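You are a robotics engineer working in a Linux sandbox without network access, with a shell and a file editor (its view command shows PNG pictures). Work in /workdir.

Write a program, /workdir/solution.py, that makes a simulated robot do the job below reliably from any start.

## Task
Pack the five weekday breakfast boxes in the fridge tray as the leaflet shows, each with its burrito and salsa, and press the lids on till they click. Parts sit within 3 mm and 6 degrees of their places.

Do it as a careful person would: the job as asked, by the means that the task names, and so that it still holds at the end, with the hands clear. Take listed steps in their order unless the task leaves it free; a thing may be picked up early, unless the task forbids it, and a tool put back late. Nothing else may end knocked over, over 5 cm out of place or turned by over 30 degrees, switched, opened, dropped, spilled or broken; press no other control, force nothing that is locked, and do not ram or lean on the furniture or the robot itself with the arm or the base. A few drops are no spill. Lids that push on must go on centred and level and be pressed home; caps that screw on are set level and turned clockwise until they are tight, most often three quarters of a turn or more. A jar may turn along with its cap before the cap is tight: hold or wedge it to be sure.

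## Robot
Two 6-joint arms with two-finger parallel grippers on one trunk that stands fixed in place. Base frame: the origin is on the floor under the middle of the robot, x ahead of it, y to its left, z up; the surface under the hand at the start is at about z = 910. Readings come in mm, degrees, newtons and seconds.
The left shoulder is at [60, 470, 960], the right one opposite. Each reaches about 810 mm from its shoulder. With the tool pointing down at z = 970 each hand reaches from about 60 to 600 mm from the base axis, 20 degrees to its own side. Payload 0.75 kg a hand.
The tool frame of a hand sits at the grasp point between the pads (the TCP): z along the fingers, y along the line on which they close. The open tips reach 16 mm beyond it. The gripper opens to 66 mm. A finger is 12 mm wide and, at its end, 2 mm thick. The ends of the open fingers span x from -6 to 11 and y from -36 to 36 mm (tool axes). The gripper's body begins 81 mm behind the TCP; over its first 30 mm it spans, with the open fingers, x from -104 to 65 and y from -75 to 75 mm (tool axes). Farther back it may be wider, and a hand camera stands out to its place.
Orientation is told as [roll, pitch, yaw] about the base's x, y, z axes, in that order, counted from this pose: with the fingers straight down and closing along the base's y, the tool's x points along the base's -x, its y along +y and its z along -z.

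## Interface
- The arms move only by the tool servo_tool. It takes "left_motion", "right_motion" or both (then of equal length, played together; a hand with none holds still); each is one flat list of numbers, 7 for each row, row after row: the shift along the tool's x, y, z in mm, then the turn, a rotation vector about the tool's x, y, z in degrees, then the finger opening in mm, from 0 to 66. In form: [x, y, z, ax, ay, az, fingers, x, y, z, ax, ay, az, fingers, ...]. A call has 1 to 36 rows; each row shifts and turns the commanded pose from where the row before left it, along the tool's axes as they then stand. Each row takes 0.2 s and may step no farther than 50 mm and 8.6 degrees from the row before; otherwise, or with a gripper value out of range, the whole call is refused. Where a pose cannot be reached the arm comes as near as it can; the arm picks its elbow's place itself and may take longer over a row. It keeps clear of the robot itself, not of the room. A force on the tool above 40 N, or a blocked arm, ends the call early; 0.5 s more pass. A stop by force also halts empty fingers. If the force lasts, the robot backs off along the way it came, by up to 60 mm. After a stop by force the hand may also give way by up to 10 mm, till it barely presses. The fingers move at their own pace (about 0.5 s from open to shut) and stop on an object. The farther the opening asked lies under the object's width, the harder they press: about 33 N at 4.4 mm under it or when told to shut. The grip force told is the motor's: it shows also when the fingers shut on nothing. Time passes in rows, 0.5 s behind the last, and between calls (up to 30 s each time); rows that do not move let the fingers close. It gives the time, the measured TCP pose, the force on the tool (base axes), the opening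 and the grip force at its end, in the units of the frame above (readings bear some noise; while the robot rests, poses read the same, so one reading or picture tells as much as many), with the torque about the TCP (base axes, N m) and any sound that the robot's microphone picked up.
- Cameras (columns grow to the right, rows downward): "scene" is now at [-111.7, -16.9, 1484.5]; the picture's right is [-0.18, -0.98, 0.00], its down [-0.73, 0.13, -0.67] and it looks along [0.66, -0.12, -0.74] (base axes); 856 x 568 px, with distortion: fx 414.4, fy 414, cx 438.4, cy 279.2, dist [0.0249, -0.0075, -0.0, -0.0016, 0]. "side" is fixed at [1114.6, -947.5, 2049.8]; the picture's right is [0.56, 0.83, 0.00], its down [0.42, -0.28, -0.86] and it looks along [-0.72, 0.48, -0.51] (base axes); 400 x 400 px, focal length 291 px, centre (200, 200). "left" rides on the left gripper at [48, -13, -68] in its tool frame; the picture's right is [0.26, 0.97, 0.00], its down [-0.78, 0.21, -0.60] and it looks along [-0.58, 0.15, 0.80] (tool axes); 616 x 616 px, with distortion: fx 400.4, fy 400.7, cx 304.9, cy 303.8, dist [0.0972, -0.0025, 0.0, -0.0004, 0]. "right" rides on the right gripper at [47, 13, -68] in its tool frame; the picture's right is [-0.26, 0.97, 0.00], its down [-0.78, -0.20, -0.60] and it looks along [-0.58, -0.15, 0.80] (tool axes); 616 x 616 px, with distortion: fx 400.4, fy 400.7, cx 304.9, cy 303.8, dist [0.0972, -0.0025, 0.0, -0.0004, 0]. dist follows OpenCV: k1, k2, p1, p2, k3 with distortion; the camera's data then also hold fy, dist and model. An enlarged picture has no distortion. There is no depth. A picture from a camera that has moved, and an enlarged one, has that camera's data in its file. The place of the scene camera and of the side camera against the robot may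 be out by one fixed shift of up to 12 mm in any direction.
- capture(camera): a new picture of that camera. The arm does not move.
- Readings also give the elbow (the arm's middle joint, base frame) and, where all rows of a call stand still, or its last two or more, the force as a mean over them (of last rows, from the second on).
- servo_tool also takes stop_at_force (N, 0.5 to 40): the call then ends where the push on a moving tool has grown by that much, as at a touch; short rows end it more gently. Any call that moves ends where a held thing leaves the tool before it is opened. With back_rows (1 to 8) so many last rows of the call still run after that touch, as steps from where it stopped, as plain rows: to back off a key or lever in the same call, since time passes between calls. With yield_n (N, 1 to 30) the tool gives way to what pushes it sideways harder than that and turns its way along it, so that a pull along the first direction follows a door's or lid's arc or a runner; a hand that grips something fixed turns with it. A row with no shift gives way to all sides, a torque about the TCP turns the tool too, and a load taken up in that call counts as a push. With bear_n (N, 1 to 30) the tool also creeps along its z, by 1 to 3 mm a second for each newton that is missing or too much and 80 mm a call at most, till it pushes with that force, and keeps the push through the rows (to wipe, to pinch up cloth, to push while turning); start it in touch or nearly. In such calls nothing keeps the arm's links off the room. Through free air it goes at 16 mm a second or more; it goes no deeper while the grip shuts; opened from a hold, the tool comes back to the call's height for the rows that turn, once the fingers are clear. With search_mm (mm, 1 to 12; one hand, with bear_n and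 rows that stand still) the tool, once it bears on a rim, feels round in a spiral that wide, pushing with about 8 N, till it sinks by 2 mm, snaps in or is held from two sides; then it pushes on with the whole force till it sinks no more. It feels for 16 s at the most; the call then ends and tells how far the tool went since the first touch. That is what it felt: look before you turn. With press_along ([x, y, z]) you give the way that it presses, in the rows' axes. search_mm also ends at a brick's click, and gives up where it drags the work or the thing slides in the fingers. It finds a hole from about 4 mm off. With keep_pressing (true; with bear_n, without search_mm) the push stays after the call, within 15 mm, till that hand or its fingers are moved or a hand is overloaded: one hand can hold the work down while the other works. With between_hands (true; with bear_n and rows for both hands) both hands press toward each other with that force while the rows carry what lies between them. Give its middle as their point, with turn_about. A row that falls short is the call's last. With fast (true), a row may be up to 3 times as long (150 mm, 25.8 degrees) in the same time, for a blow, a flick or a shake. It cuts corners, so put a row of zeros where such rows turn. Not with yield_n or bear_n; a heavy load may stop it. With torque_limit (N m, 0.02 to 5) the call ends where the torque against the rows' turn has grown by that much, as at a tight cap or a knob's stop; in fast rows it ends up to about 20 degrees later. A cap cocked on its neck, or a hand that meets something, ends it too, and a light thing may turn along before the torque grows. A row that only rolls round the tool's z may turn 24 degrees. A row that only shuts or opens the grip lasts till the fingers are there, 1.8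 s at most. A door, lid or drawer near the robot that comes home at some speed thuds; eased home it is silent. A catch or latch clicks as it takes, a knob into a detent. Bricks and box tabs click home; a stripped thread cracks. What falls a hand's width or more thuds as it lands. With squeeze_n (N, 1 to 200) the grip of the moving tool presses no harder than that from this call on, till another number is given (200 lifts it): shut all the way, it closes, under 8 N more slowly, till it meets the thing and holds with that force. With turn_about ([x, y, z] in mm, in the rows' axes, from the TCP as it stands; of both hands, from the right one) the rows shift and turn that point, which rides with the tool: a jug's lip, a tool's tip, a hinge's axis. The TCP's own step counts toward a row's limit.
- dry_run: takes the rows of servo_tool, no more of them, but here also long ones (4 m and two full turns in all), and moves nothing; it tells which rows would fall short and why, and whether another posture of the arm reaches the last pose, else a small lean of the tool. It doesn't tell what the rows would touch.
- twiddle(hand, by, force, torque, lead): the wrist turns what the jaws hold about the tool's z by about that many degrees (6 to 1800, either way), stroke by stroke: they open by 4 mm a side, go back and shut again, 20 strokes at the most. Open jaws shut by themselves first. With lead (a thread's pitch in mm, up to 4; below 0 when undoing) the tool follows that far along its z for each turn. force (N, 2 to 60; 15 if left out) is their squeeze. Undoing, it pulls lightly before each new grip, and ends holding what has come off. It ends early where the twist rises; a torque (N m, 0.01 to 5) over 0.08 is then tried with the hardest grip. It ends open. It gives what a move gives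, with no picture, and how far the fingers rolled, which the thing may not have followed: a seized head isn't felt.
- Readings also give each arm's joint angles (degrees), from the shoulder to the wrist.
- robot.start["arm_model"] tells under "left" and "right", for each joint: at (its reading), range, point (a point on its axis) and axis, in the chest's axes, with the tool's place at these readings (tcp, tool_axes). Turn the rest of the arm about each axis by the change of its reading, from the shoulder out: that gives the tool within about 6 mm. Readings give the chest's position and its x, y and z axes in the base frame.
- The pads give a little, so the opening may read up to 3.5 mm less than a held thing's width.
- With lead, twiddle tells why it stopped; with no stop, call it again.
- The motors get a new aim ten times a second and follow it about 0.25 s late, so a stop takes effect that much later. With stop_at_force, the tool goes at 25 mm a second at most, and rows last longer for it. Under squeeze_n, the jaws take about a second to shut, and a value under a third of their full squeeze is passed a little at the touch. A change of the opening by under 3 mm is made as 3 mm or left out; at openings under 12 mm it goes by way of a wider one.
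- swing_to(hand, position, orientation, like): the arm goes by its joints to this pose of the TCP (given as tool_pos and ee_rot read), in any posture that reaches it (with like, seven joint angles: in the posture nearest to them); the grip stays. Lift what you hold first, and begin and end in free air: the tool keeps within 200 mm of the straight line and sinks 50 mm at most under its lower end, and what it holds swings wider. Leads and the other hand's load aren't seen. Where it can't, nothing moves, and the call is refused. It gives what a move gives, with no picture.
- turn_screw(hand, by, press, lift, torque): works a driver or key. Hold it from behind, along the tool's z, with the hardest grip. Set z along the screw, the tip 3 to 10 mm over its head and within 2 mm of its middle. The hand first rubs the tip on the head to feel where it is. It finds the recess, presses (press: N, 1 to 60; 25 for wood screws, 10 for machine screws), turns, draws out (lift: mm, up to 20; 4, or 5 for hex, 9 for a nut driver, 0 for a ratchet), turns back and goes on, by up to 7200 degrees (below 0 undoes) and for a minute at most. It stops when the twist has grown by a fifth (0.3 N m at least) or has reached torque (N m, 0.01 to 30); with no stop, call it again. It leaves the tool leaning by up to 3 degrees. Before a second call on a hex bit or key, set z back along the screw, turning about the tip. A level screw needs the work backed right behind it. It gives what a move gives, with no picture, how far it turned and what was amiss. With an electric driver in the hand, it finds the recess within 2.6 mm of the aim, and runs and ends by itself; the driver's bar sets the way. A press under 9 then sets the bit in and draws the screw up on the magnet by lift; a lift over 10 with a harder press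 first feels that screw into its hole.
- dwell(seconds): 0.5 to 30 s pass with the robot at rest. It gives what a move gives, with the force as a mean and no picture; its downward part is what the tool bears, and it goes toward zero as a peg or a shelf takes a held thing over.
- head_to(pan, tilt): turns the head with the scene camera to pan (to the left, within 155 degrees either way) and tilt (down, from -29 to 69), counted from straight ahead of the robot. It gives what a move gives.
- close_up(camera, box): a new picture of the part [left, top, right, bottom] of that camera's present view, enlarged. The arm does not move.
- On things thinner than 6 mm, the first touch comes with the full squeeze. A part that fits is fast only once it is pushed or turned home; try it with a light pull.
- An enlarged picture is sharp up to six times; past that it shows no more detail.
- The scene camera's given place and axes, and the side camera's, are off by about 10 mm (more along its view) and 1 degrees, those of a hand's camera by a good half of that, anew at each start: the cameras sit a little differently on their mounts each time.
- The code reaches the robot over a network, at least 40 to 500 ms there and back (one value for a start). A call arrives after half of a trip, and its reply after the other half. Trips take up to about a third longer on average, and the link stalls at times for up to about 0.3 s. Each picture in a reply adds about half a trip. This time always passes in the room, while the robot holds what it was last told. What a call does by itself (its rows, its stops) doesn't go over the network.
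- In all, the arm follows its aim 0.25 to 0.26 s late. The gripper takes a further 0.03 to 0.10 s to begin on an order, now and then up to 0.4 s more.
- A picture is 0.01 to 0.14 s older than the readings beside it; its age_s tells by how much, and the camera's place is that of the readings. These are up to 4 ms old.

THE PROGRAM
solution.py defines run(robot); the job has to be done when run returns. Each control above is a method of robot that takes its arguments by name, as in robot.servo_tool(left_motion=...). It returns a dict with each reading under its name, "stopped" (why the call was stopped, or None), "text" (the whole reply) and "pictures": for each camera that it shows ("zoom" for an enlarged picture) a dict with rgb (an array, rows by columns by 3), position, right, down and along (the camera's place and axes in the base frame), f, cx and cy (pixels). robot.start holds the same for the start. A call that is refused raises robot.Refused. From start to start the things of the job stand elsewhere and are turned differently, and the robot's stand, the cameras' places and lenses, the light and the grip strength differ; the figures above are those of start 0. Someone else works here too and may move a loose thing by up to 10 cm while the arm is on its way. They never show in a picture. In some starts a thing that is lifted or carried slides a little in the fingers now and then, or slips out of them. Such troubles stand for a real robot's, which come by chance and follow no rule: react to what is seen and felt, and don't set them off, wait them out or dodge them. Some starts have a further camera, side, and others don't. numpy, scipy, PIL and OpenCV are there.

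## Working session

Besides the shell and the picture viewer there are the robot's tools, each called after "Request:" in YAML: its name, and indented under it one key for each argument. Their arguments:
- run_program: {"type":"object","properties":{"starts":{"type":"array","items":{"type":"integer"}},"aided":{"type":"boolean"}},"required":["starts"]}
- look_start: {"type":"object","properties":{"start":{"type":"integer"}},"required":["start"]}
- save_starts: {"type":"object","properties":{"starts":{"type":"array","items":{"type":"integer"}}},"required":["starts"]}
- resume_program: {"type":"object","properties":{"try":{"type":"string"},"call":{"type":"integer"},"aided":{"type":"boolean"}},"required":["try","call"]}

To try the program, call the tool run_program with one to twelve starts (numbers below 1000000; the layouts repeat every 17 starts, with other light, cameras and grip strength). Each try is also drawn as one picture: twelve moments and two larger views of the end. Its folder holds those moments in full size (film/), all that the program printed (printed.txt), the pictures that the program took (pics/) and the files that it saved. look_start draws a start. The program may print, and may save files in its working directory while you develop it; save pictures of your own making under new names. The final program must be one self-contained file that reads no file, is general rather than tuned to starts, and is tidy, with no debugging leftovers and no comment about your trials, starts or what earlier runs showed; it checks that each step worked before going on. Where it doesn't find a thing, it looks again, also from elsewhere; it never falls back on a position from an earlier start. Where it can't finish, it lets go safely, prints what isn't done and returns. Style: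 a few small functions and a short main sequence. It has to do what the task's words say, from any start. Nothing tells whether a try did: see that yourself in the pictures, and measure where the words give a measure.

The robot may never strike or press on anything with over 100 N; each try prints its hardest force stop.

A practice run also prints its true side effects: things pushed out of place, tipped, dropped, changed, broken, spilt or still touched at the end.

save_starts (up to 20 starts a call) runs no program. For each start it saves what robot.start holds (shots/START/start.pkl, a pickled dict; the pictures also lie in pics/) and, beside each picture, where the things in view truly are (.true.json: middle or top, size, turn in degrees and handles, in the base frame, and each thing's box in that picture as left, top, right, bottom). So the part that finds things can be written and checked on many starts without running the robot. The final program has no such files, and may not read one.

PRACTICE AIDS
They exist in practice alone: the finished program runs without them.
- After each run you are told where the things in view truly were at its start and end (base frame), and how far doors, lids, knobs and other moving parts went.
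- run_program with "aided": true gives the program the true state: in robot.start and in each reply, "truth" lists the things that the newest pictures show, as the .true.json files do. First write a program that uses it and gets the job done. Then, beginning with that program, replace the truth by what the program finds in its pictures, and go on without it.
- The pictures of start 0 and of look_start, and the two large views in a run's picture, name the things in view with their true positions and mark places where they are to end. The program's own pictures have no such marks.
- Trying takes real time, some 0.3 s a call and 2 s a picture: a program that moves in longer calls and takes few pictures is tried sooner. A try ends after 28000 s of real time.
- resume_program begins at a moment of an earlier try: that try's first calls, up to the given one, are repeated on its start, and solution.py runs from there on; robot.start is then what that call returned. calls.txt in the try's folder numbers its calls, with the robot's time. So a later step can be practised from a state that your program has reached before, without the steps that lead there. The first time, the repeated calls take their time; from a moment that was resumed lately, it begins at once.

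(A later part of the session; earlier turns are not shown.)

```bash
cd /workdir; cat p/g_move.py p/h_look.py
```

```text
# ---------------------------------------------------------------- moving an arm

GIVE = np.array([.2, .15, .09, .3, .3, .3])          # how far each joint yields, in degrees per N m
FRICTION = np.array([.15, .17, .12, .2, .17, .22])    # how far each trails its command, unloaded
MOST = np.array([.3, .5, 2, .4, 1, .5])               # the largest miss that is put down to such lag
ENDS = np.array([(-174, -103, 14, -174, -104, -174.5), (174, 69, 177, 174, 124.8, 174.5)])     # of the joints
TUCKED = np.array([0, 0, 92, 0, 70, 0])
SAFE = TABLE + 80                                    # nothing on the counter stands as high as this
CARRY = 15                                           # how far a load moves in a row, on average


def torques(hand, q, push):
    """The joints' load from the arm's weight, and from pushing on something with the tool."""
    T, axes, points = chain(hand, q)
    elbow, centre, z = points[2], points[3], T[:3, 2]
    masses = [(.8, .3 * points[1] + .7 * elbow, 2), (.73, .35 * elbow + .65 * centre, 3), (.12, centre + 50 * z, 5),
              (.85, centre + 115 * z - 12 * T[:3, 0], 6)]
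    loads = [(at, [0, 0, -9.81 * mass], count) for mass, at, count in masses] + [(T[:3, 3], -np.asarray(push), 6)]
    return sum((axes * np.cross(at - points, force)).sum(1) * (np.arange(6) < count) for at, force, count in loads) / 1e3


def eased(count):
    return (1 - np.cos(np.pi * np.arange(1, count + 1) / count)) / 2


def between(A, B, share):
    R = cv2.Rodrigues(np.radians(untwist(inv(A) @ B)[3:]) * share)[0]
    return pose(A[:3, 3] + share * (B[:3, 3] - A[:3, 3]), A[:3, :3] @ R)


def glide(stops, paces):
    """Rows that ease from stop to stop, with no number changing by more than its pace on average."""
    return np.vstack([a + eased(int(abs((b - a) / paces).max()) + 1)[:, None] * (b - a) for a, b in zip(stops, stops[1:])])


def swivels(A, B):
    """The tool's yaw, roll and pitch at A, and their changes on the short and the long way round to B."""
    start, end = [Rotation.from_matrix(T[:3, :3] @ np.diag([1, -1, -1])).as_euler('ZXY', degrees=True) for T in (A, B)]
    short = wrap(end - start)
    return start, (short, short - [360 * np.sign(short[0]), 0, 0])


def hazard(world, kind, way):
    """How much harm a fall could do along a load's way: it may land on other things or go over the counter's edge."""
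    footprints = apply(way, hull_points(kind)) * [1, 1, 0] + [0, 0, TABLE + 27]
    over = clearance(world, footprints).min(1) < 10
    brink = 1 / (1 + np.exp((way[:, 0, 3] - COUNTER[0] - 45) / 20))
    return (.06 + .4 * over + brink + .005 * (way[:, 2, 3] - way[:, 2, 3].min()) + 2 * (1 - way[:, 2, 2])).sum()


def fewest_moves(J, miss, exact):
    """Joint changes that undo a miss; each joint that moves brings an error of its own, so few do."""
    best = (np.inf,)
    for use in product((0, 1), (1,), *[(0, 1)] * 4):
        A = J * use
        step = np.linalg.solve(A.T @ A + np.eye(6) / 2, exact * use / 2 - A.T @ miss)
        cost = norm(miss + J @ step) ** 2 + np.dot(use, [1.2, 0, 1.2, .4, .3, .2]) + norm(step - exact) ** 2 / 2
        if sum(use) > 1 and cost < best[0]:
            best = (cost, step * [1, abs(step[1]) > .4, 1, 1, 1, 1])
    return best[1]


class Arm:
    """Drives one arm by true tool poses, making up for its sag and for the friction in its joints."""

    def __init__(self, robot, world, hand):
        self.robot, self.world, self.hand = robot, world, hand
        self.reply, self.q = robot.start, joints(robot.start, hand)
        self.sent = None                  # the commanded pose; None while it is not known
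        self.opening, self.view = OPEN, None
        self.origin = None                # the pose at which the load was taken up
        self.trim = np.zeros((2, 6))      # the lag that the model misses, for each sense and joint

    def call(self, name, **arguments):
        try:
            reply = getattr(self.robot, name)(**arguments)
        except self.robot.Refused as refusal:
            raise Trouble(refusal) from None
        self.world.clicks += any(sound in reply['text'] for sound in ('snap', 'click'))
        if name != 'capture':
            self.reply, self.q = reply, joints(reply, self.hand)
        return reply

    def read(self, name):
        return self.reply[f'{self.hand}_{name}']

    def pose(self):
        return self.world.tool(self.hand, self.q)

    def load(self):
        return next((part for part in self.world.known() if part.hand == self.hand), None)

    def command(self, q, sense=0, push=(0, 0, 0)):
        """The angles to ask for to bring the joints to q, moving in these senses (0: staying put)."""
        load = torques(self.hand, q, push)
        trim = (self.trim[0] * (1 - sense) + self.trim[1] * (1 + sense)) / 2
        return (q - GIVE * load + sense * (FRICTION + .075 * abs(load)) + trim).clip(*ENDS)

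    def swing(self, q):
        """Commands these joint angles outright, which makes the commanded pose known."""
        T = forward(self.hand, q)
        self.call('swing_to', hand=self.hand, position=T[:3, 3].tolist(), like=np.insert(q, 2, 0).tolist(),
                  orientation=Rotation.from_matrix(T[:3, :3] @ DOWN).as_euler('xyz', degrees=True).tolist())
        self.sent = T

    def send(self, commands, **options):
        """Commands these joint angles one after the other (None: the same again)."""
        if self.sent is None:
            self.call('servo_tool', **{self.hand + '_motion': [*25 * self.pose()[2, :3], 0, 0, 0, self.opening]})
            self.swing(self.command(self.q))
        rows = []
        for q in commands:
            T = self.sent if q is None else forward(self.hand, q)
            step = untwist(inv(self.sent) @ T)
            count = int(max(norm(step[:3]) / 48, norm(step[3:]) / 8.3)) + 1
            way = [self.sent] + [between(self.sent, T, k / count) for k in range(1, count + 1)]
            rows += [[*untwist(inv(A) @ B), self.opening] for A, B in zip(way, way[1:])]
            self.sent = T
        for chunk in np.array_split(rows, (len(rows) + 35) // 36):
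            reply = self.call('servo_tool', **{self.hand + '_motion': chunk.ravel().tolist()}, **options)
            if reply['stopped'] or 'out of reach' in reply['text']:
                self.sent = None
                raise Trouble(reply['stopped'] or f'the {self.hand} arm fell short')

    def follow(self, path, learn=.2, push=(0, 0, 0)):
        """Moves through joint readings and ends with the joints at ease; learns how they trail."""
        commands, last, sense = [], self.q.copy(), np.zeros(6, int)
        for q in path:
            moving = abs(q - last) > .02
            sense[moving], last[moving] = np.sign(q - last)[moving], q[moving]
            commands.append(self.command(q, sense, push))
        self.send(commands + [commands[-1]] * 2 + [self.command(path[-1], 0, push)])
        share = np.where(sense, learn * np.array([1 - sense / 3, 1 + sense / 3]) * .75, .8)
        self.trim = (self.trim + share * (path[-1] - self.q).clip(-MOST, MOST)).clip(-1.5 * MOST, 1.5 * MOST)

    def probes(self):
        """The points, in the tool's frame, whose places matter most."""
        part = self.load()
        if part is None:
            return TIP + np.array([(0, 0, 0), (0, 35, 0), (0, -35, 0), (0, 0, 0)])
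        length = SIZE[part.kind][0]
        return apply(self.world.pose(part), np.array([(length, 0, 0), (-length, 0, 0), (0, 30, 0), (0, -30, 0)]))

    def misses(self, q, T):
        """How far the probes lie, at joint readings q, from their places at T."""
        return apply(self.world.tool(self.hand, q), self.probes()) - apply(T, self.probes())

    def levelled(self, T, height=0):
        """The joint readings once the shoulder alone has brought the tool to this height over T."""
        q, radius = self.q.copy(), norm((apply(T, self.probes()).mean(0) - shoulder(self.hand))[:2])
        for _ in range(4):
            q[1] += np.degrees((self.misses(q, T)[:, 2].mean() - height) / radius)
        return q

    def hover(self, T, height):
        """The pose to which the shoulder alone lifts the tool from T."""
        radius = norm((T[:3, 3] - shoulder(self.hand))[:2])
        return self.world.tool(self.hand, self.world.aim(self.hand, T) - [0, np.degrees(height / radius), 0, 0, 0, 0])

    def astray(self, T):
        """By how much the shoulder alone would miss T."""
        return norm(self.misses(self.levelled(T), T) * [1, 1, .5], axis=1).max()

    def settle(self, T, tolerance=.8):
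        """Sets the other joints so that the shoulder alone can lower the tool to T; gives the error left."""
        for attempt in range(8):
            error = self.astray(T)
            if error > 40:
                raise Trouble(f'the {self.hand} hand is far off its way')
            if error < tolerance + .1 * attempt or attempt == 7:
                return error
            q = self.levelled(T)
            miss = self.misses(q, T)
            J = np.array([(self.misses(q + e, T) - miss).ravel() for e in np.eye(6)]).T
            self.follow([self.q + fewest_moves(J, miss.ravel(), self.world.aim(self.hand, T) - q)], .6)

    def stroke(self, T, height=0, tolerance=np.inf):
        """Moves the shoulder alone to a height over T; gives the error in height that is left."""
        errors = []
        for attempt in range(4):
            way = self.levelled(T, height) - self.q
            self.follow(self.q + eased(int(abs(way[1]) / .7) + 1)[:, None] * way, .5 * (tolerance < 5))
            errors.append(self.misses(self.q, T)[:, 2].mean() - height)
            blocked = attempt and min(errors[-2:]) > 3.5 and errors[-2] - errors[-1] < 1.5
            if blocked or abs(errors[-1]) < tolerance + .6 * attempt:
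                break
        return errors[-1]

    def bear(self, force):
        """Pushes straight down on what the tool touches, swelling to this force and fading again."""
        light, full = [self.command(self.q, 0, (0, 0, -push)) for push in (force / 2, force)]
        self.send([light, full] + [None] * 4 + [light, self.command(self.q)])

    def within_reach(self, T, most=np.inf):
        """The pose, drawn level toward the shoulder if it lies too far, though by no more than most."""
        w = self.world.wrist(self.hand, T)
        radius = norm(w[..., :2], axis=-1, keepdims=True)
        short = (radius - np.sqrt(((REACH + .5) ** 2 - w[..., 2:] ** 2).clip(0))).clip(0)
        if short.max() > most:
            raise Trouble(f'the {self.hand} arm does not reach far enough')
        return pose(-short / radius * w * [1, 1, 0]) @ T

    def straight(self, A, B, step):
        count = int(max(norm(B[:3, 3] - A[:3, 3]), 4 * norm(untwist(inv(A) @ B)[3:])) / step * 1.5) + 1
        return [self.within_reach(between(A, B, share)) for share in eased(count)]

    def points(self):
        """Points on the hand, and under its load as low as that may slide, in the tool's frame."""
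        part, points = self.load(), hand_points(OPEN)[0]
        if part is None:
            return points
        return np.vstack([points, apply(self.world.pose(part), hull_points(part.kind) - [0, 0, SIZE[part.kind][0] / 4])])

    def above(self, T):
        """The pose or poses, lifted until the hand and its load pass over everything."""
        lowest = apply(T, self.points())[..., 2].min(-1, keepdims=True)
        return self.within_reach(pose((SAFE - lowest).clip(0) * [0, 0, 1]) @ T)

    def arcs(self, A, B):
        """Ways from A to B that swing the wrist round the shoulder, the plainest first."""
        a, b = [np.r_[np.degrees(np.arctan2(y, x)), np.hypot(x, y), z] for x, y, z in wrist(self.hand, np.array([A, B]))]
        start, changes = swivels(A, B)
        for draw, change in product((0, 50, 110), changes):
            length = norm(A[:3, 3] - B[:3, 3]) / (CARRY if self.load() else 28)
            share = eased(int(max(length, abs(change).max() / 5.5, draw / 10, 4)) + 1)
            azimuth, radius, z, yaw, roll, pitch = (np.r_[a, start] + share[:, None] * np.r_[b - a, change]).T
            R = attitude(yaw, -pitch, roll)
            w = turn(2, azimuth)[:, :, 0] * (radius - draw * np.sin(np.pi * share))[:, None] + z[:, None] * [0, 0, 1]
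            yield pose(shoulder(self.hand) + w + HAND * R[:, :, 2], R)

    def doglegs(self, A, B):
        """Ways that take the load straight to some point and on, turning it before, after or there, the tool uprighted."""
        centre = self.world.pose(self.load())[:3, 3]
        a, b = apply(np.array([A, B]), centre[None])[:, 0]
        start, changes = swivels(A, B)
        bends = product((360, 405, 470, 540), (a[1], (a[1] + b[1]) / 2, b[1], 290 * SIDE[self.hand]), [b[2]])
        turns = [((1,), 1), ((.5,), 1), ((0,), 1), ((.15, .85), .4), ((.15, .85), 0)]
        for bend, change, (shares, lean) in product([b, *bends], changes, turns):
            stops = [np.r_[bend, (start + share * change) * [1, 1, lean]] for share in shares]
            way = glide([np.r_[a, start], *stops, np.r_[b, start + change]], [CARRY] * 3 + [5.5] * 3)
            R = attitude(way[:, 3], -way[:, 5], way[:, 4])
            yield pose(way[:, :3] - R @ centre, R)

    def detours(self, A, B):
        """Ways from A to B joint by joint, with the arm drawn in more and more."""
        ends = self.world.aim(self.hand, np.array([A, B]))
        for share in (0, .25, .5, .75, 1):
            stops = [ends[0], *(ends + share * (TUCKED - ends) * [0, 1, 1, 1, 1, 0]), ends[1]]
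            yield np.array([self.world.tool(self.hand, q) for q in glide(stops, [2.5, 3, 4, 5, 5, 6])])

    def routes(self, A, B):
        """The ways from A to B that the joints allow; with a load, the least hazardous first."""
        part, routes = self.load(), []
        for route in (*self.arcs(A, B), *(self.doglegs(A, B) if part else ()), *self.detours(A, B)):
            route = np.array([A, *self.above(route)])
            q = self.world.aim(self.hand, route)
            excess = np.maximum(LOWEST - q, q - HIGHEST).clip(0)
            if (excess < excess[[0, -1]].max(0) + 2.5).all() and abs(np.diff(q, axis=0)).max() < 35:
                routes.append(route)
        if part:
            routes.sort(key=lambda route: hazard(self.world, part.kind, route @ self.world.pose(part)))
        return routes

    def travel(self, T):
        """Goes up, over everything and down to T."""
        here = self.pose()
        A, B, points = self.above(here), self.above(T), self.points()
        needed = min(room_distance(self.world, apply(np.array([A, B]), points)).min() - 2, 12)
        for route in self.routes(A, B):
            if room_distance(self.world, apply(route, points)).min() > needed:
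                self.trim *= .5
                way = [*self.straight(here, A, 22), *route[1:], *self.straight(B, T, 22)]
                return self.follow(self.world.aim(self.hand, np.array(way)))
        raise Trouble(f'the {self.hand} arm has no clear way')

    def fingers(self, opening, **options):
        self.opening = opening
        self.send([None] * 2, **options)

    def look(self):
        lens = self.call('capture', camera=self.hand)['pictures'][self.hand]
        if norm(lens['position'] - (forward(self.hand, self.q) @ MOUNT[self.hand])[:3, 3]) > 1.8:
            self.call('dwell', seconds=2)     # the arm was still creeping
            lens = self.call('capture', camera=self.hand)['pictures'][self.hand]
        self.view = View(lens, self.reply, self.hand)
        return observe(self.world, self.view)


# ---------------------------------------------------------------- looking round

# Where each camera goes to look down on the counter: x, y on the hand's own side, z, yaw and tilt.
SURVEY = [(480, 70, 1190, -20, 40), (330, 40, 1200, -35, 30), (320, 280, 1250, -10, 30), (500, 330, 1270, 10, 38),
          (640, 380, 1260, 15, 49), (520, 520, 1270, 30, 38), (330, 500, 1250, 35, 28), (650, 480, 1190, -25, 54),
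          (450, 430, 1220, -60, 30), (530, 240, 1240, -50, 40), (360, 150, 1200, -80, 28), (300, 380, 1200, -50, 25)]


def vantage(hand, x, y, z, yaw, tilt):
    """The tool's pose that puts its camera at x, y, z."""
    R = attitude(yaw, tilt)
    return pose([x, y, z] - R @ MOUNT[hand][:3, 3], R)


def look_from(arm, x, y, z, yaw, tilt):
    s = SIDE[arm.hand]
    arm.opening = OPEN
    arm.travel(vantage(arm.hand, x, s * y, z, s * yaw, tilt))
    return arm.look()


def park(arm):
    """Takes the hand to its own side, out of the other's way."""
    s = SIDE[arm.hand]
    if s * arm.pose()[1, 3] < 380 or arm.pose()[2, 3] < 1100:
        arm.travel(vantage(arm.hand, 380, s * 440, 1230, -np.sign(arm.q[5]) * s * 30, 25))


def take_turn(arms, hand):
    for other in arms.values():
        if other.hand != hand:
            park(other)
    with suppress(Trouble):               # letting go under load shifts the commanded pose unannounced
        arms[hand].swing(arms[hand].command(arms[hand].q))
    return arms[hand]


def inspect(arm, T, height=230):
    """Looks down on a place from about this height, with as little a turn of the arm as will do."""
    world, hand = arm.world, arm.hand
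    yaw, tilt, back = np.meshgrid(np.arange(-180, 180, 10), np.arange(15, 56, 5), np.arange(0, 161, 40))
    R = attitude(yaw.ravel(), tilt.ravel())
    toward = (shoulder(hand) - T[:3, 3]) * [1, 1, 0]
    eye = T[:3, 3] + [0, 0, height] + back.reshape(-1, 1) * toward / norm(toward)
    tools = pose(eye - R @ MOUNT[hand][:3, 3], R)
    seen = apply(inv(tools @ MOUNT[hand]), T[None, :3, 3])[:, 0]
    astray = norm(seen[:, :2] / seen[:, 2:] - [0, .2], axis=1)
    cost = strain(world, hand, tools) + 12 * astray + back.ravel() / 30
    cost += abs(world.aim(hand, tools) - arm.q).max(1) / 25
    cost[room_distance(world, apply(tools, arm.points())).min(1) < 12] = np.inf
    arm.travel(tools[cost.argmin()])
    if arm.opening < OPEN:
        arm.fingers(OPEN)
    return arm.look()


def survey(arms, wanted):
    """Looks round with both hands until the wanted parts are found; False if some stay missing."""
    for views in (SURVEY[:7], SURVEY[7:]):
        for hand in SIDE:
            for view in views:
                if all(part.base is not None for part in wanted):
                    return True
                look_from(take_turn(arms, hand), *view)
    return all(part.base is not None for part in wanted)


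def seek(arms, part):
    """Looks for a part from several sides where it was last, and then everywhere."""
    for aside, height in ((0, 290), (70, 220), (-70, 220)):
        if part.base is None and part.last is not None:
            arm = take_turn(arms, 'left' if part.last[1, 3] > 0 else 'right')
            inspect(arm, pose([0, aside, 0]) @ part.last, height)
    return survey(arms, [part])
```

```bash
cd /workdir; cat p/i_job.py
```

```text
# ---------------------------------------------------------------- picking and placing

HOVER, CLEAR, NEAR = 45, 21, 12
SQUEEZE = {'box': 25, 'burrito': 12, 'cup': 12, 'lid': 15}
SNUG = {'box': 1.8, 'burrito': 2.4, 'cup': 2.2}       # a part that lands farther off is set in anew


def offset(kind, A, B):
    """How far apart two poses of a part are: level distance and turn."""
    D = inv(B) @ A
    return norm(D[:2, 3]), abs(wrap(heading(D), {'box': 360, 'cup': 1e-6}.get(kind, 180)))


def alike(kind, T, other):
    """Of the poses in which a part looks as it does at T, the nearest to the other."""
    turns = T @ pose([0, 0, 0], turn(2, np.arange(0, 360, {'box': 360, 'cup': 1}.get(kind, 180))))
    return turns[(turns[:, :3, :3] * other[:3, :3]).sum((1, 2)).argmax()]


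def vagueness(arm, part):
    """The standard error of the part's place against this hand."""
    x, y, *_, yaw = np.diag(arm.world.spread(arm, part))
    return np.sqrt(x + y + yaw * (part.kind != 'cup') * np.radians(SIZE[part.kind][0]) ** 2)


def slipping(world, part, doubt):
    """The root of a covariance for a held part that may slide (along, across, up) and turn about the fingertips."""
    back = inv(world.pose(part)) @ pose(TIP)
    R = np.c_[np.cross(back[:3, 1], [0, 0, 1]), back[:3, 1], [0, 0, 1]]
    lever, turning = np.radians(np.cross(back[:3, 3], np.eye(3)).T), R * (.15 if part.kind == 'cup' else 1)
    return np.block([[R, lever @ turning], [0 * R, turning]]) * doubt


def approach(arm, spot, tool):
    """Hovers over a part and measures it anew, since someone may have moved it; gives the tool's pose at it."""
    world, opening, part, expected = arm.world, arm.opening, spot.part, spot.T

    def seen_there(fits):
        if part.base is None or np.greater(offset(part.kind, world.pose(part), expected), (6, 5)).any():
            raise Trouble(f'the {part} has moved')
        return part in fits

    arm.travel(arm.hover(tool, HOVER))
    world.loosen(part, resting(3, 2))
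    seen = seen_there(arm.look())
    if not seen or vagueness(arm, part) > 1.2:
        if not any(seen_there(inspect(arm, expected, height)) or seen for height in (200, 290)) and part.last is None:
            world.lose(part, expected)
            raise Trouble(f'the {part} is not to be seen')
        arm.opening = opening
        arm.travel(arm.hover(tool, HOVER))
        seen_there(arm.look())
    return arm.within_reach(alike(part.kind, world.pose(part), expected) @ inv(expected) @ tool, 3)


def holds(arm, grasp):
    return max(grasp.width - 7, 1) < arm.read('opening') < grasp.width + 5


def seize(arm, part, grasp, T):
    """Lowers the open fingers from just above the tool pose T, and closes them on the part."""
    world = arm.world
    arm.settle(T, 1.5)
    for attempt in range(3):
        arm.stroke(T, CLEAR)
        arm.settle(T, 1)
        if abs(arm.stroke(T, 0, 1.2)) < 4 and arm.astray(T) < 3:
            break
    else:
        raise Trouble(f'the fingers did not get down at the {part}')
    arm.fingers(0, squeeze_n=SQUEEZE[part.kind] if grasp.width > 10 else 200)
    held, pinched = inv(arm.pose()) @ world.pose(part) @ grasp.sag, grasp.width < 10
    if not pinched:                   # the fingers have centred it
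        middle = apply(inv(held), TIP[None]) * [part.kind != 'cup', 0, 1]
        held = pose(apply(held, middle)[0] * [0, -1, 0]) @ held
    world.put(part, held, np.zeros(6), arm.hand)
    world.loosen(part, slipping(world, part, [1, 1.5, 1, 4, 2, 2] if pinched else [.7, .4, .7, .6, 1.5, 1.5]))


def pick(arm, part, grasp, spot, tool):
    arm.opening = grasp.opening
    T = approach(arm, spot, tool)
    seize(arm, part, grasp, T)
    arm.origin = arm.pose()
    if not holds(arm, grasp):
        raise Trouble(f'the fingers missed the {part}')
    arm.stroke(T, HOVER)
    check_load(arm, part, grasp)


def check_load(arm, part, grasp):
    """Measures how the part sits in the fingers, where it may have slid."""
    world = arm.world
    arm.look()
    held, before = world.pose(part), (world.x.copy(), world.P.copy())
    world.loosen(part, slipping(world, part, [.8, .15, .8, .3, 1.5, .3]))
    fit = track(world, arm.view, part, slipping(world, part, [5, .3, 5, 1, 8, 1]))
    slide = untwist(inv(held) @ world.pose(part))
    if part.kind in ('burrito', 'lid') and norm(slide[:3]) < 3.5 and norm(slide[3:]) < 5.5:
        world.x, world.P = before     # their faint edges tell no more than the grasp did
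    if not holds(arm, grasp) or (fit and fit.good.mean() < .5 and len(part.failed) < 4):
        raise Trouble(f'the {part} has slipped')


def release(arm, T, opening):
    """Opens the fingers, only a little while they are low, and lifts them clear."""
    arm.fingers(opening)
    arm.stroke(T, HOVER)
    arm.opening = OPEN
    arm.stroke(T, 2 * HOVER)


def lower(arm, T, opening, slack, sag):
    """Lowers the load from just above T, and anew if it lands more than slack off its aim or sag above it."""
    points = hand_points(opening)[0]
    heights = [h for h in np.arange(-.5, 9) if clearance(arm.world, apply(raised(T, h), points)).min() > 1.2]
    blocked = 0
    for limit in (slack, slack + .3, slack + .6, np.inf):
        if not heights or blocked == 2:
            break
        if arm.settle(T) < 2.5:
            down = arm.stroke(T, heights[0], 2) < sag
            if arm.world.clicks or (down and norm(arm.misses(arm.q, T).mean(0)[:2]) < limit):
                return True
            blocked += not down
        arm.stroke(T, NEAR)
    return False


def place(arm, part, grasp, target, tool):
    """Sets the held part down with the tool near the given pose; target() tells where, by the newest pictures."""
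    world = arm.world
    level = target()[2, 3] - TABLE
    capping, packing = level > 20, 1 < level < 12

    def aim():
        T = alike(part.kind, target(), tool @ world.pose(part)) @ inv(world.pose(part))
        return arm.within_reach(T, .7 if capping or packing else 8)

    arm.travel(arm.hover(aim(), HOVER))
    if capping:                       # a clear lid can't be made out over the tray
        arm.look()
    else:
        check_load(arm, part, grasp)
    if arm.settle(aim()) > 3.5 or arm.stroke(aim(), NEAR, 6) > 6:
        raise Trouble(f'the {part} does not get over its place')
    if not capping:
        check_load(arm, part, grasp)
    T, opening = aim(), min(arm.read('opening') + (5 if grasp.width > 10 else 14), OPEN)
    slack, sag = (1, 3.5) if packing else (np.inf, 3.5 if level > 1 else 7)
    if not holds(arm, grasp) or not lower(arm, T, opening, slack, sag):
        raise Trouble(f'the {part} does not go down')
    down = arm.pose() @ world.pose(part)
    world.put(part, pose([*down[:2, 3], target()[2, 3]], turn(2, heading(down))), [1.5, 1.5, 1, .7, .7, 1.5])
    release(arm, T, opening)
    if capping:
        return
    if part not in arm.look():
        inspect(arm, down, 200)
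    if part.base is None:
        raise Trouble(f'the {part} is not where it was put')


# ---------------------------------------------------------------- working with the fingertips

def touch(arms, part, options):
    """Brings the fingertips just short of a part in the cheapest of these ways; gives arm, way and tool pose."""
    world = arms['left'].world
    spot = Spot(world, part, world.pose(part), options, part.kind == 'box').check()
    costs = spot.prices().min(0) + [option.cost for option in options * 2]
    if np.isinf(costs.min()):
        raise Trouble(f'no hand reaches the {part}')
    option, T = (options * 2)[costs.argmin()], spot.tool(costs.argmin())
    arm = take_turn(arms, option.hand)
    arm.opening = option.opening if option.width else 0
    if part.day is None:
        T = approach(arm, spot, T)
    else:
        arm.travel(arm.hover(T, HOVER))
    arm.settle(T, 1.5)
    arm.stroke(T, NEAR)
    arm.settle(T, 1.5)
    return arm, option, T


def drag(arms, part):
    """Draws a lid or a box that lies too far for a carry toward the robot."""
    world, pinch = arms['left'].world, part.kind == 'box'
    part.tries += 1
    arm, rake, T = touch(arms, part, tugs() if pinch else rakes())
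    rake.cost += 1
    arm.stroke(T, 0, 2)
    way = (T @ inv(rake.T))[:3, :3] @ rake.way
    end = pose(way) @ T
    world.lose(part, pose(way / 2) @ world.pose(part))
    if pinch:
        arm.fingers(0, squeeze_n=200)
    arm.follow(world.aim(arm.hand, np.array(arm.straight(T, end, 6))), 0, (0, 0, 0 if rake.width else -3))
    if pinch:
        arm.fingers(rake.opening)
    arm.stroke(end, HOVER)
    part.failed.clear()
    inspect(arm, part.last, 250)


def press(arms, lid):
    """Presses on a lid, and harder if it does not click."""
    arm, _, T = touch(arms, lid, presses())
    for force in (20, 28, 32):
        arm.stroke(T, 1)
        arm.bear(force)
        arm.stroke(T, NEAR)
        if arm.world.clicks:
            break
    arm.stroke(T, HOVER)


def shut(arms, lid, grasp, tool):
    """Presses a lid home; one that won't click is taken off again, to be set on anew."""
    world = arms['left'].world
    if not world.clicks:
        persist(arms, lambda arms: press(arms, lid), 3)
    lid.clicked = world.clicks > 0
    if not lid.clicked:
        arm, T = take_turn(arms, grasp.hand), alike('lid', world.pose(lid), tool @ inv(grasp.T)) @ grasp.T
        arm.opening = grasp.opening
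        arm.travel(arm.hover(T, HOVER))
        seize(arm, lid, grasp, raised(T, 6))
        arm.stroke(T, HOVER)
        raise Trouble('a lid did not click')


# ---------------------------------------------------------------- the job

def accept(world, part, day, limit):
    """Counts a part as packed if it sits within the limit; the more often it didn't, the less strict the test."""
    limits = np.array([limit, limit + 1.5]) + .2 * part.tries
    good = part.base is not None and all((offset(part.kind, world.pose(part), T) < limits).all()
                                         for T in seats(world, part.kind, day))
    part.day, part.tries = (day, part.tries) if good else (None, part.tries + 1)
    return good


def review(arm, tool, day):
    """Measures a day's box from where this hand will bring the lid; tells if all still sits well."""
    world = arm.world
    packed = [world.filled(kind, day) for kind in ('box', 'burrito', 'cup')]
    arm.opening = OPEN
    arm.travel(arm.hover(tool, 90))
    arm.look()
    for part in packed:
        world.loosen(part, resting(1.5, 1))
        track(world, arm.view, part, resting(6, 4))
    return all(accept(world, part, day, 2.8) for part in packed)


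def carry(arms, part, day):
    """Takes a part one leg of the way to its place; False if no way leads there."""
    world = arms['left'].world
    goal = goal_pose(world, part.kind, day)
    close = offset(part.kind, world.pose(part), goal)[0] < 10
    fell_in = part.failed and part.kind != 'lid' and norm((world.pose(part) - goal)[:3, 3]) < 4
    if fell_in and accept(world, part, day, SNUG[part.kind]):
        return True
    strays = [other for other in beneath(world, part.kind, goal, 0) if other.day is None and other is not world.tray]
    leg = plan(world, part, goal)
    if leg is None or (set(strays) - {part} and not close):
        return close and accept(world, part, day, 3)
    index, start, spot = leg
    grasp, tool, last = (start.options * 2)[index], spot.tool(index), spot.T is goal
    arm = take_turn(arms, grasp.hand)
    if last and part.kind == 'lid' and not review(arm, tool, day):
        return True
    part.failed.append(grasp)         # stays if the carry fails, so that the next try differs
    pick(arm, part, grasp, start, start.tool(index))
    world.clicks = 0
    place(arm, part, grasp, lambda: goal_pose(world, part.kind, day) if last else spot.T, tool)
    if last and part.kind == 'lid':
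        part.day = day
        shut(arms, part, grasp, tool)
    elif last:
        accept(world, part, day, SNUG[part.kind])
    part.failed.clear()
    return True


def fill(arms, kind, days):
    """Does the next thing toward filling these days with parts of one kind; False if nothing can be done."""
    world = arms['left'].world
    loose = [part for part in world.standing() if part.kind == kind and part.day is None and part.tries < 8]
    from_left = sum(world.pose(part)[1, 3] for part in loose) > 0
    for day in sorted(days, reverse=from_left):       # the far end first, so that no load passes over finished work
        goal = goal_pose(world, kind, day)
        for part in sorted(loose, key=lambda part: norm((world.pose(part) - goal)[:3, 3])):
            if part.hue == LEAFLET[kind][day] and carry(arms, part, day):
                return True
    far = [part for part in loose
           if kind in ('box', 'lid') and world.pose(part)[0, 3] > 560 and world.pose(part)[2, 3] < TABLE + 3]
    if far:
        drag(arms, min(far, key=lambda part: world.pose(part)[0, 3]))
    return bool(far)


def advance(arms):
    """Does the next thing in the leaflet's order; False if nothing is left that can be done."""
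    world, ready = arms['left'].world, range(5)
    for part in world.parts:
        if part.base is None and part.tries < 6:
            part.tries += 3 * (not seek(arms, part))
            return True
    for kind in LEAFLET:
        days = [day for day in ready if not world.filled(kind, day)]
        if days and fill(arms, kind, days):
            return True
        ready = [day for day in ready if day not in days]
    return False


def recover(arms):
    """Frees the hands after trouble: what one holds goes back to where it was taken up."""
    for arm in arms.values():
        part = arm.load()
        if part:
            arm.call('dwell', seconds=2)          # fingers that have lost it come to shut
        if part and arm.read('opening') > 1:
            arm.travel(arm.hover(arm.origin, HOVER))
            arm.settle(arm.origin, 2)
            arm.stroke(arm.origin, 1, 3)
        here = arm.pose()
        if part:
            arm.world.lose(part, here @ arm.world.pose(part))
        if part or here[2, 3] < SAFE + HOVER:
            release(arm, here, min(arm.read('opening') + 6, OPEN))
            inspect(arm, pose([*here[:2, 3], TABLE]), 290)


def look_round(arms):
    for arm in arms.values():
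        arm.swing(inverse(arm.hand, vantage(arm.hand, 380, SIDE[arm.hand] * 440, 1230, SIDE[arm.hand] * 30, 25)))
        arm.look()
    survey(arms, arm.world.parts)
    if arm.world.tray.base is not None:
        arm.world.leaflet = leaflet_span(arm.world)
    return arm.world.tray.base is None


def stand_clear(arms):
    recover(arms)
    for arm in arms.values():
        park(arm)


def let_go(arms):
    """The last resort: sets a load that could not be taken back down right where it hangs."""
    for arm in arms.values():
        if arm.load():
            lowest = apply(arm.pose() @ arm.world.pose(arm.load()), corners(arm.load().kind))[:, 2].min()
            arm.stroke(raised(arm.pose(), TABLE - lowest), 1, 3)
            release(arm, arm.pose(), OPEN)


def persist(arms, step, rounds):
    """Repeats a step for as long as it tells of more to do, and recovers from trouble on the way."""
    troubled = False
    for _ in range(rounds):
        try:
            if troubled:
                recover(arms)
            troubled = False
            if not step(arms):
                return
        except Trouble as trouble:
            print('Trying again:', trouble)
            troubled = True


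def run(robot):
    world = World()
    arms = {hand: Arm(robot, world, hand) for hand in SIDE}
    persist(arms, look_round, 3)
    if world.tray.base is not None:
        persist(arms, advance, 120)
    persist(arms, stand_clear, 4)
    persist(arms, let_go, 1)
    missing = [f'{DAYS[day]} {kind}' for kind in LEAFLET for day in range(5) if not world.filled(kind, day)]
    missing += [f'{DAYS[lid.day]} click' for lid in world.parts if lid.kind == 'lid' and lid.day is not None
                and not lid.clicked]
    print('Not done: ' + ', '.join(missing) if missing else 'All five boxes are packed and their lids have clicked.')
```

```bash
cd /workdir; cat exp/dev.py; cat exp/sub.py; ls runs/038_start127 | head; grep -n -i "trying\|PICK\|PLACE" runs/038_start127/log.txt | head -80
```

```text
import pickle as _pk, time as _tm
_LOG=open('log.txt','w'); _N=[0]; _T0=_tm.time()
def dlog(*a): _LOG.write(' '.join(map(str,a))+'\n'); _LOG.flush()
np.set_printoptions(precision=1,suppress=True,linewidth=200)
def snapshot(w): return dict(x=w.x.copy(),P=w.P.astype(np.float32),parts=[(p.base,p.hand,p.day,p.tries) for p in w.parts],last_q=dict(w.last_q),leaflet=w.leaflet)
_last={}; _TR=[None]
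def tdiff(r):
    out=[]
    for t in r.get('truth') or []:
        c=np.array(t['centre']); k=t['name'].split()[-1][:3]
        near=[(norm(c-v),kk) for kk,v in _last.items() if kk[0]==k]
        dist,key=min(near) if near else (1e9,None)
        if dist>20: _last[(k,len(_last))]=c
        elif dist>0:
            if c[2]<943 and abs(c[2]-_last[key][2])<2: out.append(f'{k}{c.astype(int).tolist()}{(c-_last[key]).astype(int).tolist()}')
            _last[key]=c
    if out: dlog('   ~',_N[0],*out)
_call=Arm.call
def _dcall(self,name,**a):
    r=_call(self,name,**a); _N[0]+=1
    tdiff(r); _TR[0]=r.get('truth')
    if name=='dwell': dlog('   dwell',_N[0])
    extra=[l for l in r['text'].split('\n') if l and not l.startswith(('t:','left','right','chest','head'))]
    extra=[l for l in extra if not l.startswith('stops so far')]+[l for l in r['text'].split('\n') if 'out of reach' in l]
    if r.get('stopped') or (extra and name!='capture'): dlog('   !',_N[0],name,r.get('stopped'),extra)
    return r
Arm.call=_dcall
_look=Arm.look
def _dlook(self,*a,**k):
    t=_tm.process_time(); p=self.load(); before=p and self.world.pose(p); known=self.world.known(); f=_look(self,*a,**k); now=self.world.known()
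    dlog('  look',_N[0],self.hand[0],'t=%.0f'%self.reply['t'],' '.join('%s%s:%.2f/%d'%(p.hue[0],p.kind[:3],x.match,x.seen) for p,x in f.items()),
         *['+'+str(q)+tr(q,self.world) for q in now if q not in known],*['LOST '+str(q) for q in known if q not in now]); return f
Arm.look=_dlook
_View=View
class View(_View):
    def __init__(self,lens,reply,hand):
        _View.__init__(self,lens,reply,hand); p=self.lens
        pic=dict(p); pic['rgb']=cv2.imencode('.png',p['rgb'])[1]
        with open('looks.pkl','ab') as f: _pk.dump(dict(n=_N[0],hand=hand,pic=pic,reply=reply,truth=_TR[0],world=snapshot(_W[0])),f)
_W=[None]; _winit=World.__init__
def _dinit(self): _winit(self); _W[0]=self
World.__init__=_dinit
def perr(arm,T):
    A=arm.pose(); return np.r_[apply(A,TIP[None])[0]-apply(T,TIP[None])[0],untwist(inv(T)@A)[3:]]
_settle=Arm.settle
def _dsettle(self,T,*a,**k):
    n=_N[0]; r=_settle(self,T,*a,**k); dlog('   settle',_N[0],'%.1f'%r,'n',_N[0]-n,'d=%.0f'%norm(self.world.wrist(self.hand,T))); return r
Arm.settle=_dsettle
_stroke=Arm.stroke
def _dstroke(self,T,h=0,*a,**k):
    n=_N[0]; r=_stroke(self,T,h,*a,**k)
    if h<20: dlog('   stroke',_N[0],h,'%.1f'%r,'n',_N[0]-n,self.misses(self.levelled(T),T)[:2].ravel(),'F',self.read('ft_force'))
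    return r
Arm.stroke=_dstroke
_fingers=Arm.fingers
def _dfingers(self,o,**k):
    n=self.reply['t']; r=_fingers(self,o,**k); dlog('   fingers',_N[0],o,'->',self.read('opening'),self.read('grip_force'),'%.1fs'%(self.reply['t']-n)); return r
Arm.fingers=_dfingers
def desc(g):
    t=np.degrees(np.arctan2(np.hypot(*g.T[:2,2]),-g.T[2,2]))*np.sign(g.T[2,0]+1e-9); tip=apply(g.T,TIP[None])[0]
    return f"{g.hand[0].upper()}{'p' if g.width<10 else ''}{tip[0]:.0f}/{t:.0f}"
def show(w):
    for p in w.parts: dlog(' ',p,'?' if p.base is None else '%.1f %.1f %.1f %.1f'%(*w.pose(p)[:3,3],heading(w.pose(p))),p.hand or '',p.day)
def tr(part,w):
    return '?' if part.base is None else '(%.0f,%.0f,%.0f,%.0f)'%(*w.pose(part)[:3,3],heading(w.pose(part)))
def _wrap(name,fmt):
    f=globals()[name]
    def g(*a,**k):
        dlog(name.upper(),_N[0],fmt(*a,**k))
        try: return f(*a,**k)
        except Trouble as e: dlog('TROUBLE in',name,e); raise
    globals()[name]=g
_wrap('pick',lambda arm,part,g,*T:f'{part} {tr(part,arm.world)} {desc(g)}')
_wrap('drag',lambda arms,lid:tr(lid,_W[0])); _wrap('press',lambda arms,lid:tr(lid,_W[0])); _wrap('recover',lambda arms:''); _wrap('survey',lambda arms,w:len(w))
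_wrap('inspect',lambda arm,T,h=0:T[:2,3])
_place=place
def place(arm,part,grasp,target,tool):
    dlog('PLACE',_N[0],part,target()[:3,3],round(heading(target())))
    try: _place(arm,part,grasp,target,tool)
    except Trouble as e: dlog('TROUBLE in place',e); raise
    dlog('   result',untwist(inv(target())@alike(part.kind,arm.world.pose(part),target())))
_snaps={}
_advance=advance
def advance(arms):
    _snaps[_N[0]]=dict(world=snapshot(_W[0]),arms={h:dict(sent=a.sent,opening=a.opening,trim=a.trim.copy(),origin=a.origin) for h,a in arms.items()})
    with open('snaps.pkl','ab') as f: _pk.dump((_N[0],_snaps.pop(_N[0])),f)
    dlog('ADVANCE',_N[0])
    if _NP[0]>MAXTROUBLE or max(a.reply['t'] for a in arms.values())>MAXT: _print('DEV CAP'); return False
    return _advance(arms)
_NP=[0]; MAXTROUBLE=14; MAXT=3600
_send=Arm.send
def _dsend(self,c,**k):
    return _send(self,c,**k)
Arm.send=_dsend
_send2=Arm.send
def _dsend2(self,c,**k):
    q0=self.q.copy()
    try: return _send2(self,c,**k)
    finally:
        with open('moves.pkl','ab') as f: _pk.dump(dict(n=_N[0],hand=self.hand,q0=q0,c=c,q=self.q.copy(),F=self.read('ft_force'),trim=self.trim.copy()),f)
Arm.send=_dsend2
_bear=Arm.bear
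def _dbear(self,f):
    a=self.pose(); _bear(self,f); dlog('   bear',_N[0],f,'tip',apply(self.pose(),TIP[None])[0],'by',apply(self.pose(),TIP[None])[0]-apply(a,TIP[None])[0],self.read('ft_force'))
Arm.bear=_dbear
_touch=touch
def touch(arms,lid,options):
    r=_touch(arms,lid,options); dlog('   touch',desc(r[1]),r[1].way,apply(r[2],TIP[None])[0]); return r
_accept=accept
def accept(world,part,day,*a):
    r=_accept(world,part,day,*a)
    dlog('   ACCEPT' if part.day==day else '   REJECT',part,day,*([untwist(inv(T)@alike(part.kind,world.pose(part),T))[[0,1,2,5]] for T in seats(world,part.kind,day)] if part.base is not None else [])); return r
_wrap('seek',lambda arms,p:f'{p} {None if p.last is None else p.last[:2,3]}')
_check=check_load
def check_load(arm,part,grasp):
    b=arm.world.pose(part); _F.clear()
    try: _check(arm,part,grasp)
    finally: dlog('   load',_N[0],_F.get(part),'held',untwist(inv(b)@arm.world.pose(part)),'op',arm.read('opening'))
_F={}; _track=track
def track(world,view,part,leeway=None):
    f=_track(world,view,part,leeway); _F[part]=f and '%.2f/%d'%(f.match,f.seen); return f
_wrap('review',lambda arm,T,day:day); _wrap('shut',lambda arms,lid,g,T:f'{lid.day} clicks {_W[0].clicks}')
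_print=print
def print(*a): dlog('PRINT',_N[0],*a); _NP[0]+=1; _print(' '.join(map(str,a))[:70])
def finale(robot):
    show(_W[0]); T=[]
    for c in ('scene','side','left','right'):
        try: T+=robot.capture(camera=c).get('truth') or []
        except robot.Refused: pass
    _pk.dump(dict(world=snapshot(_W[0]),truth=T,start=robot.start.get('truth'),t=robot.dwell(seconds=.5)['t']),open('end.pkl','wb'))
_run=run
def run(robot):
    guarded(_run,robot)
def guarded(f,robot):
    import traceback
    for g in (f,finale):
        try: g(robot)
        except Exception as e: dlog('CRASH',traceback.format_exc()); _print('CRASH',repr(e)[:100])
def sub(f,a,b):
    f='/workdir/p/'+f; s=open(f).read(); assert s.count(a)==1,(f,a,s.count(a)); open(f,'w').write(s.replace(a,b))
def cut(f,a,b,new):
    f='/workdir/p/'+f; s=open(f).read(); assert s.count(a)==1,(f,a,s.count(a)); i=s.index(a); j=s.index(b,i); open(f,'w').write(s[:i]+new+s[j:])
calls.txt
end.pkl
film
film.png
log.txt
looks.pkl
moves.pkl
pics
printed.txt
snaps.pkl
18:PICK 44 blue box (546,421,910,-92) L15/41
26:PLACE 52 blue box [518.1  33.4 925.2] 90
39:PICK 66 blue box (518,33,925,90) R-60/41
47:PLACE 76 blue box [ 565.9 -138.3  916.6] 0
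62:PICK 90 green box (355,403,910,-92) Lp-81/35
70:PLACE 98 green box [566.  -52.4 916.3] 0
84:PICK 110 yellow box (801,376,910,118) Lp81/41
93:PLACE 120 yellow box [520. 360. 910.] 90
98:TROUBLE in place the left arm fell short
99:PRINT 123 Trying again: the left arm fell short
113:PICK 138 yellow box (803,379,910,120) Lp81/41
122:PLACE 147 yellow box [520. 360. 910.] 90
125:TROUBLE in place the left hand is far off its way
126:PRINT 150 Trying again: the left hand is far off its way
141:PICK 166 yellow box (803,382,910,121) Lp81/41
150:PLACE 176 yellow box [520. 360. 910.] 90
153:TROUBLE in place the left hand is far off its way
154:PRINT 179 Trying again: the left hand is far off its way
170:PICK 193 orange box (632,404,910,96) Lp-81/35
179:PLACE 200 orange box [566.4 119.4 915.8] 0
194:PICK 212 yellow box (806,382,910,121) Lp81/55
203:PLACE 224 yellow box [600. 440. 910.] 60
217:PICK 240 yellow box (600,439,910,61) L-60/35
225:PLACE 249 yellow box [566.1  33.9 916. ] 0
240:PICK 262 red box (444,403,910,-88) L0/28
249:PLACE 271 red box [566.2 205.8 915.7] 0
263:PICK 284 red burrito (369,31,910,1) R3/28
271:PLACE 293 red burrito [ 591.7 -137.9  919.2] 0
286:PICK 305 green burrito (384,-34,910,-4) R3/51
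294:PLACE 315 green burrito [591.7 -52.2 919.1] 0
297:TROUBLE in place forced drop
298:PRINT 317 Trying again: forced drop
307:PICK 328 green burrito (593,-50,919,-1) R3/51
316:PLACE 338 green burrito [591.7 -52.2 919.1] 0
330:PICK 350 red burrito (363,97,910,-6) L3/28
338:PLACE 358 red burrito [440. 440. 910.] 30
351:PICK 371 red burrito (382,250,910,5) L3/55
360:PLACE 380 red burrito [591.8  33.9 918.8] 0
364:TROUBLE in place forced drop
365:PRINT 382 Trying again: forced drop
372:PICK 391 red burrito (407,234,910,137) L-7/55
380:PLACE 400 red burrito [591.7  34.  918.7] 0
384:TROUBLE in place forced drop
385:PRINT 404 Trying again: forced drop
392:PICK 413 red burrito (595,28,919,-0) L3/55
404:PLACE 426 red burrito [591.8  33.8 918.9] 0
419:PICK 441 green burrito (365,172,910,15) L3/35
428:PLACE 449 green burrito [592.1 119.6 918.7] 0
432:TROUBLE in place forced drop
433:PRINT 451 Trying again: forced drop
442:PICK 460 red burrito (440,441,910,30) L3/28
450:PLACE 467 red burrito [592.1 205.2 918.4] 0
467:PICK 481 red cup (390,-103,910,7) L0/41
476:PLACE 492 red cup [510.3 205.2 918.3] 0
479:TROUBLE in place forced drop
480:PRINT 494 Trying again: forced drop
487:PICK 503 red cup (515,201,919,0) L0/28
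496:PLACE 512 red cup [510.3 205.2 918.3] 0
511:PICK 523 red cup (309,-114,910,-2) L0/35
519:PLACE 531 red cup [510.  119.9 918.6] 0
522:TROUBLE in place forced drop
523:PRINT 533 Trying again: forced drop
530:PICK 542 red cup (501,90,946,-89) L0/55
538:PLACE 553 red cup [509.9 120.  918.7] 0
553:PICK 564 green cup (404,-174,910,-11) R0/41
562:PLACE 572 green cup [509.9  33.5 919.2] 0
565:TROUBLE in place forced drop
566:PRINT 574 Trying again: forced drop
573:PICK 584 green cup (412,-32,910,-0) L0/35
582:PLACE 595 green cup [509.9  33.4 919.1] 0
597:PICK 609 green cup (318,-207,910,20) R0/35
605:PLACE 618 green cup [509.5 -52.4 919. ] 0
623:PICK 638 red cup (447,-245,910,-1) R0/35
631:PLACE 646 red cup [ 509.6 -138.   919. ] 0
645:PICK 657 clear lid (538,-290,911,96) R-30/28
653:PLACE 667 clear lid [350. -80. 910.] 135
671:PICK 681 clear lid (350,-80,910,135) L-30/28
679:PLACE 692 clear lid [568.  204.5 942.6] 0
698:PICK 712 clear lid (647,-286,910,88) R-30/46
706:PLACE 721 clear lid [350. -80. 910.] 135
```

```bash
cd /workdir; grep -n -i -B6 -A3 "did not get down" runs/038_start121/log.txt | cut -c1-220 | head -90
```

```text
126-   stroke 158 0 5.6 n 2 [ 1.3 -0.6  0.   1.3 -0.6  0.1] F [-11.1, 2.1, 0.8]
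127-   ~ 159 box[633, 254, 926][0, 1, 0]
128-   settle 160 1.0 n 1 d=601
129-   ~ 161 box[633, 253, 926][0, -1, 0]
130-   ~ 162 box[633, 254, 926][0, 1, 0]
131-   stroke 162 0 4.2 n 2 [-1.4  0.6  0.  -1.5  0.7  0.2] F [-5.6, 0.8, 0.4]
132:TROUBLE in pick the fingers did not get down at the yellow box
133:PRINT 162 Trying again: the fingers did not get down at the yellow box
134-RECOVER 162 
135-   fingers 163 27.0 -> 27.0 0.1 1.9s
136-   ~ 164 box[632, 254, 926][-1, 0, 0]
--
147-   ~ 177 box[634, 253, 926][1, -1, 0]
148-   stroke 177 0 5.4 n 2 [0.9 0.5 0.  1.1 0.2 0.3] F [9.8, -1.6, 8.6]
149-   ~ 178 box[633, 253, 926][-1, 0, 0]
150-   settle 180 0.8 n 2 d=601
151-   ~ 182 box[634, 253, 926][1, 0, 0]
152-   stroke 182 0 4.9 n 2 [-0.3 -0.7  0.  -0.3 -0.8  0.2] F [-2.4, 0.1, 2.8]
153:TROUBLE in pick the fingers did not get down at the yellow box
154:PRINT 182 Trying again: the fingers did not get down at the yellow box
155-RECOVER 182 
156-   ~ 183 box[633, 253, 926][-1, 0, 0]
157-   fingers 183 27.3 -> 27.3 0.0 1.4s
```

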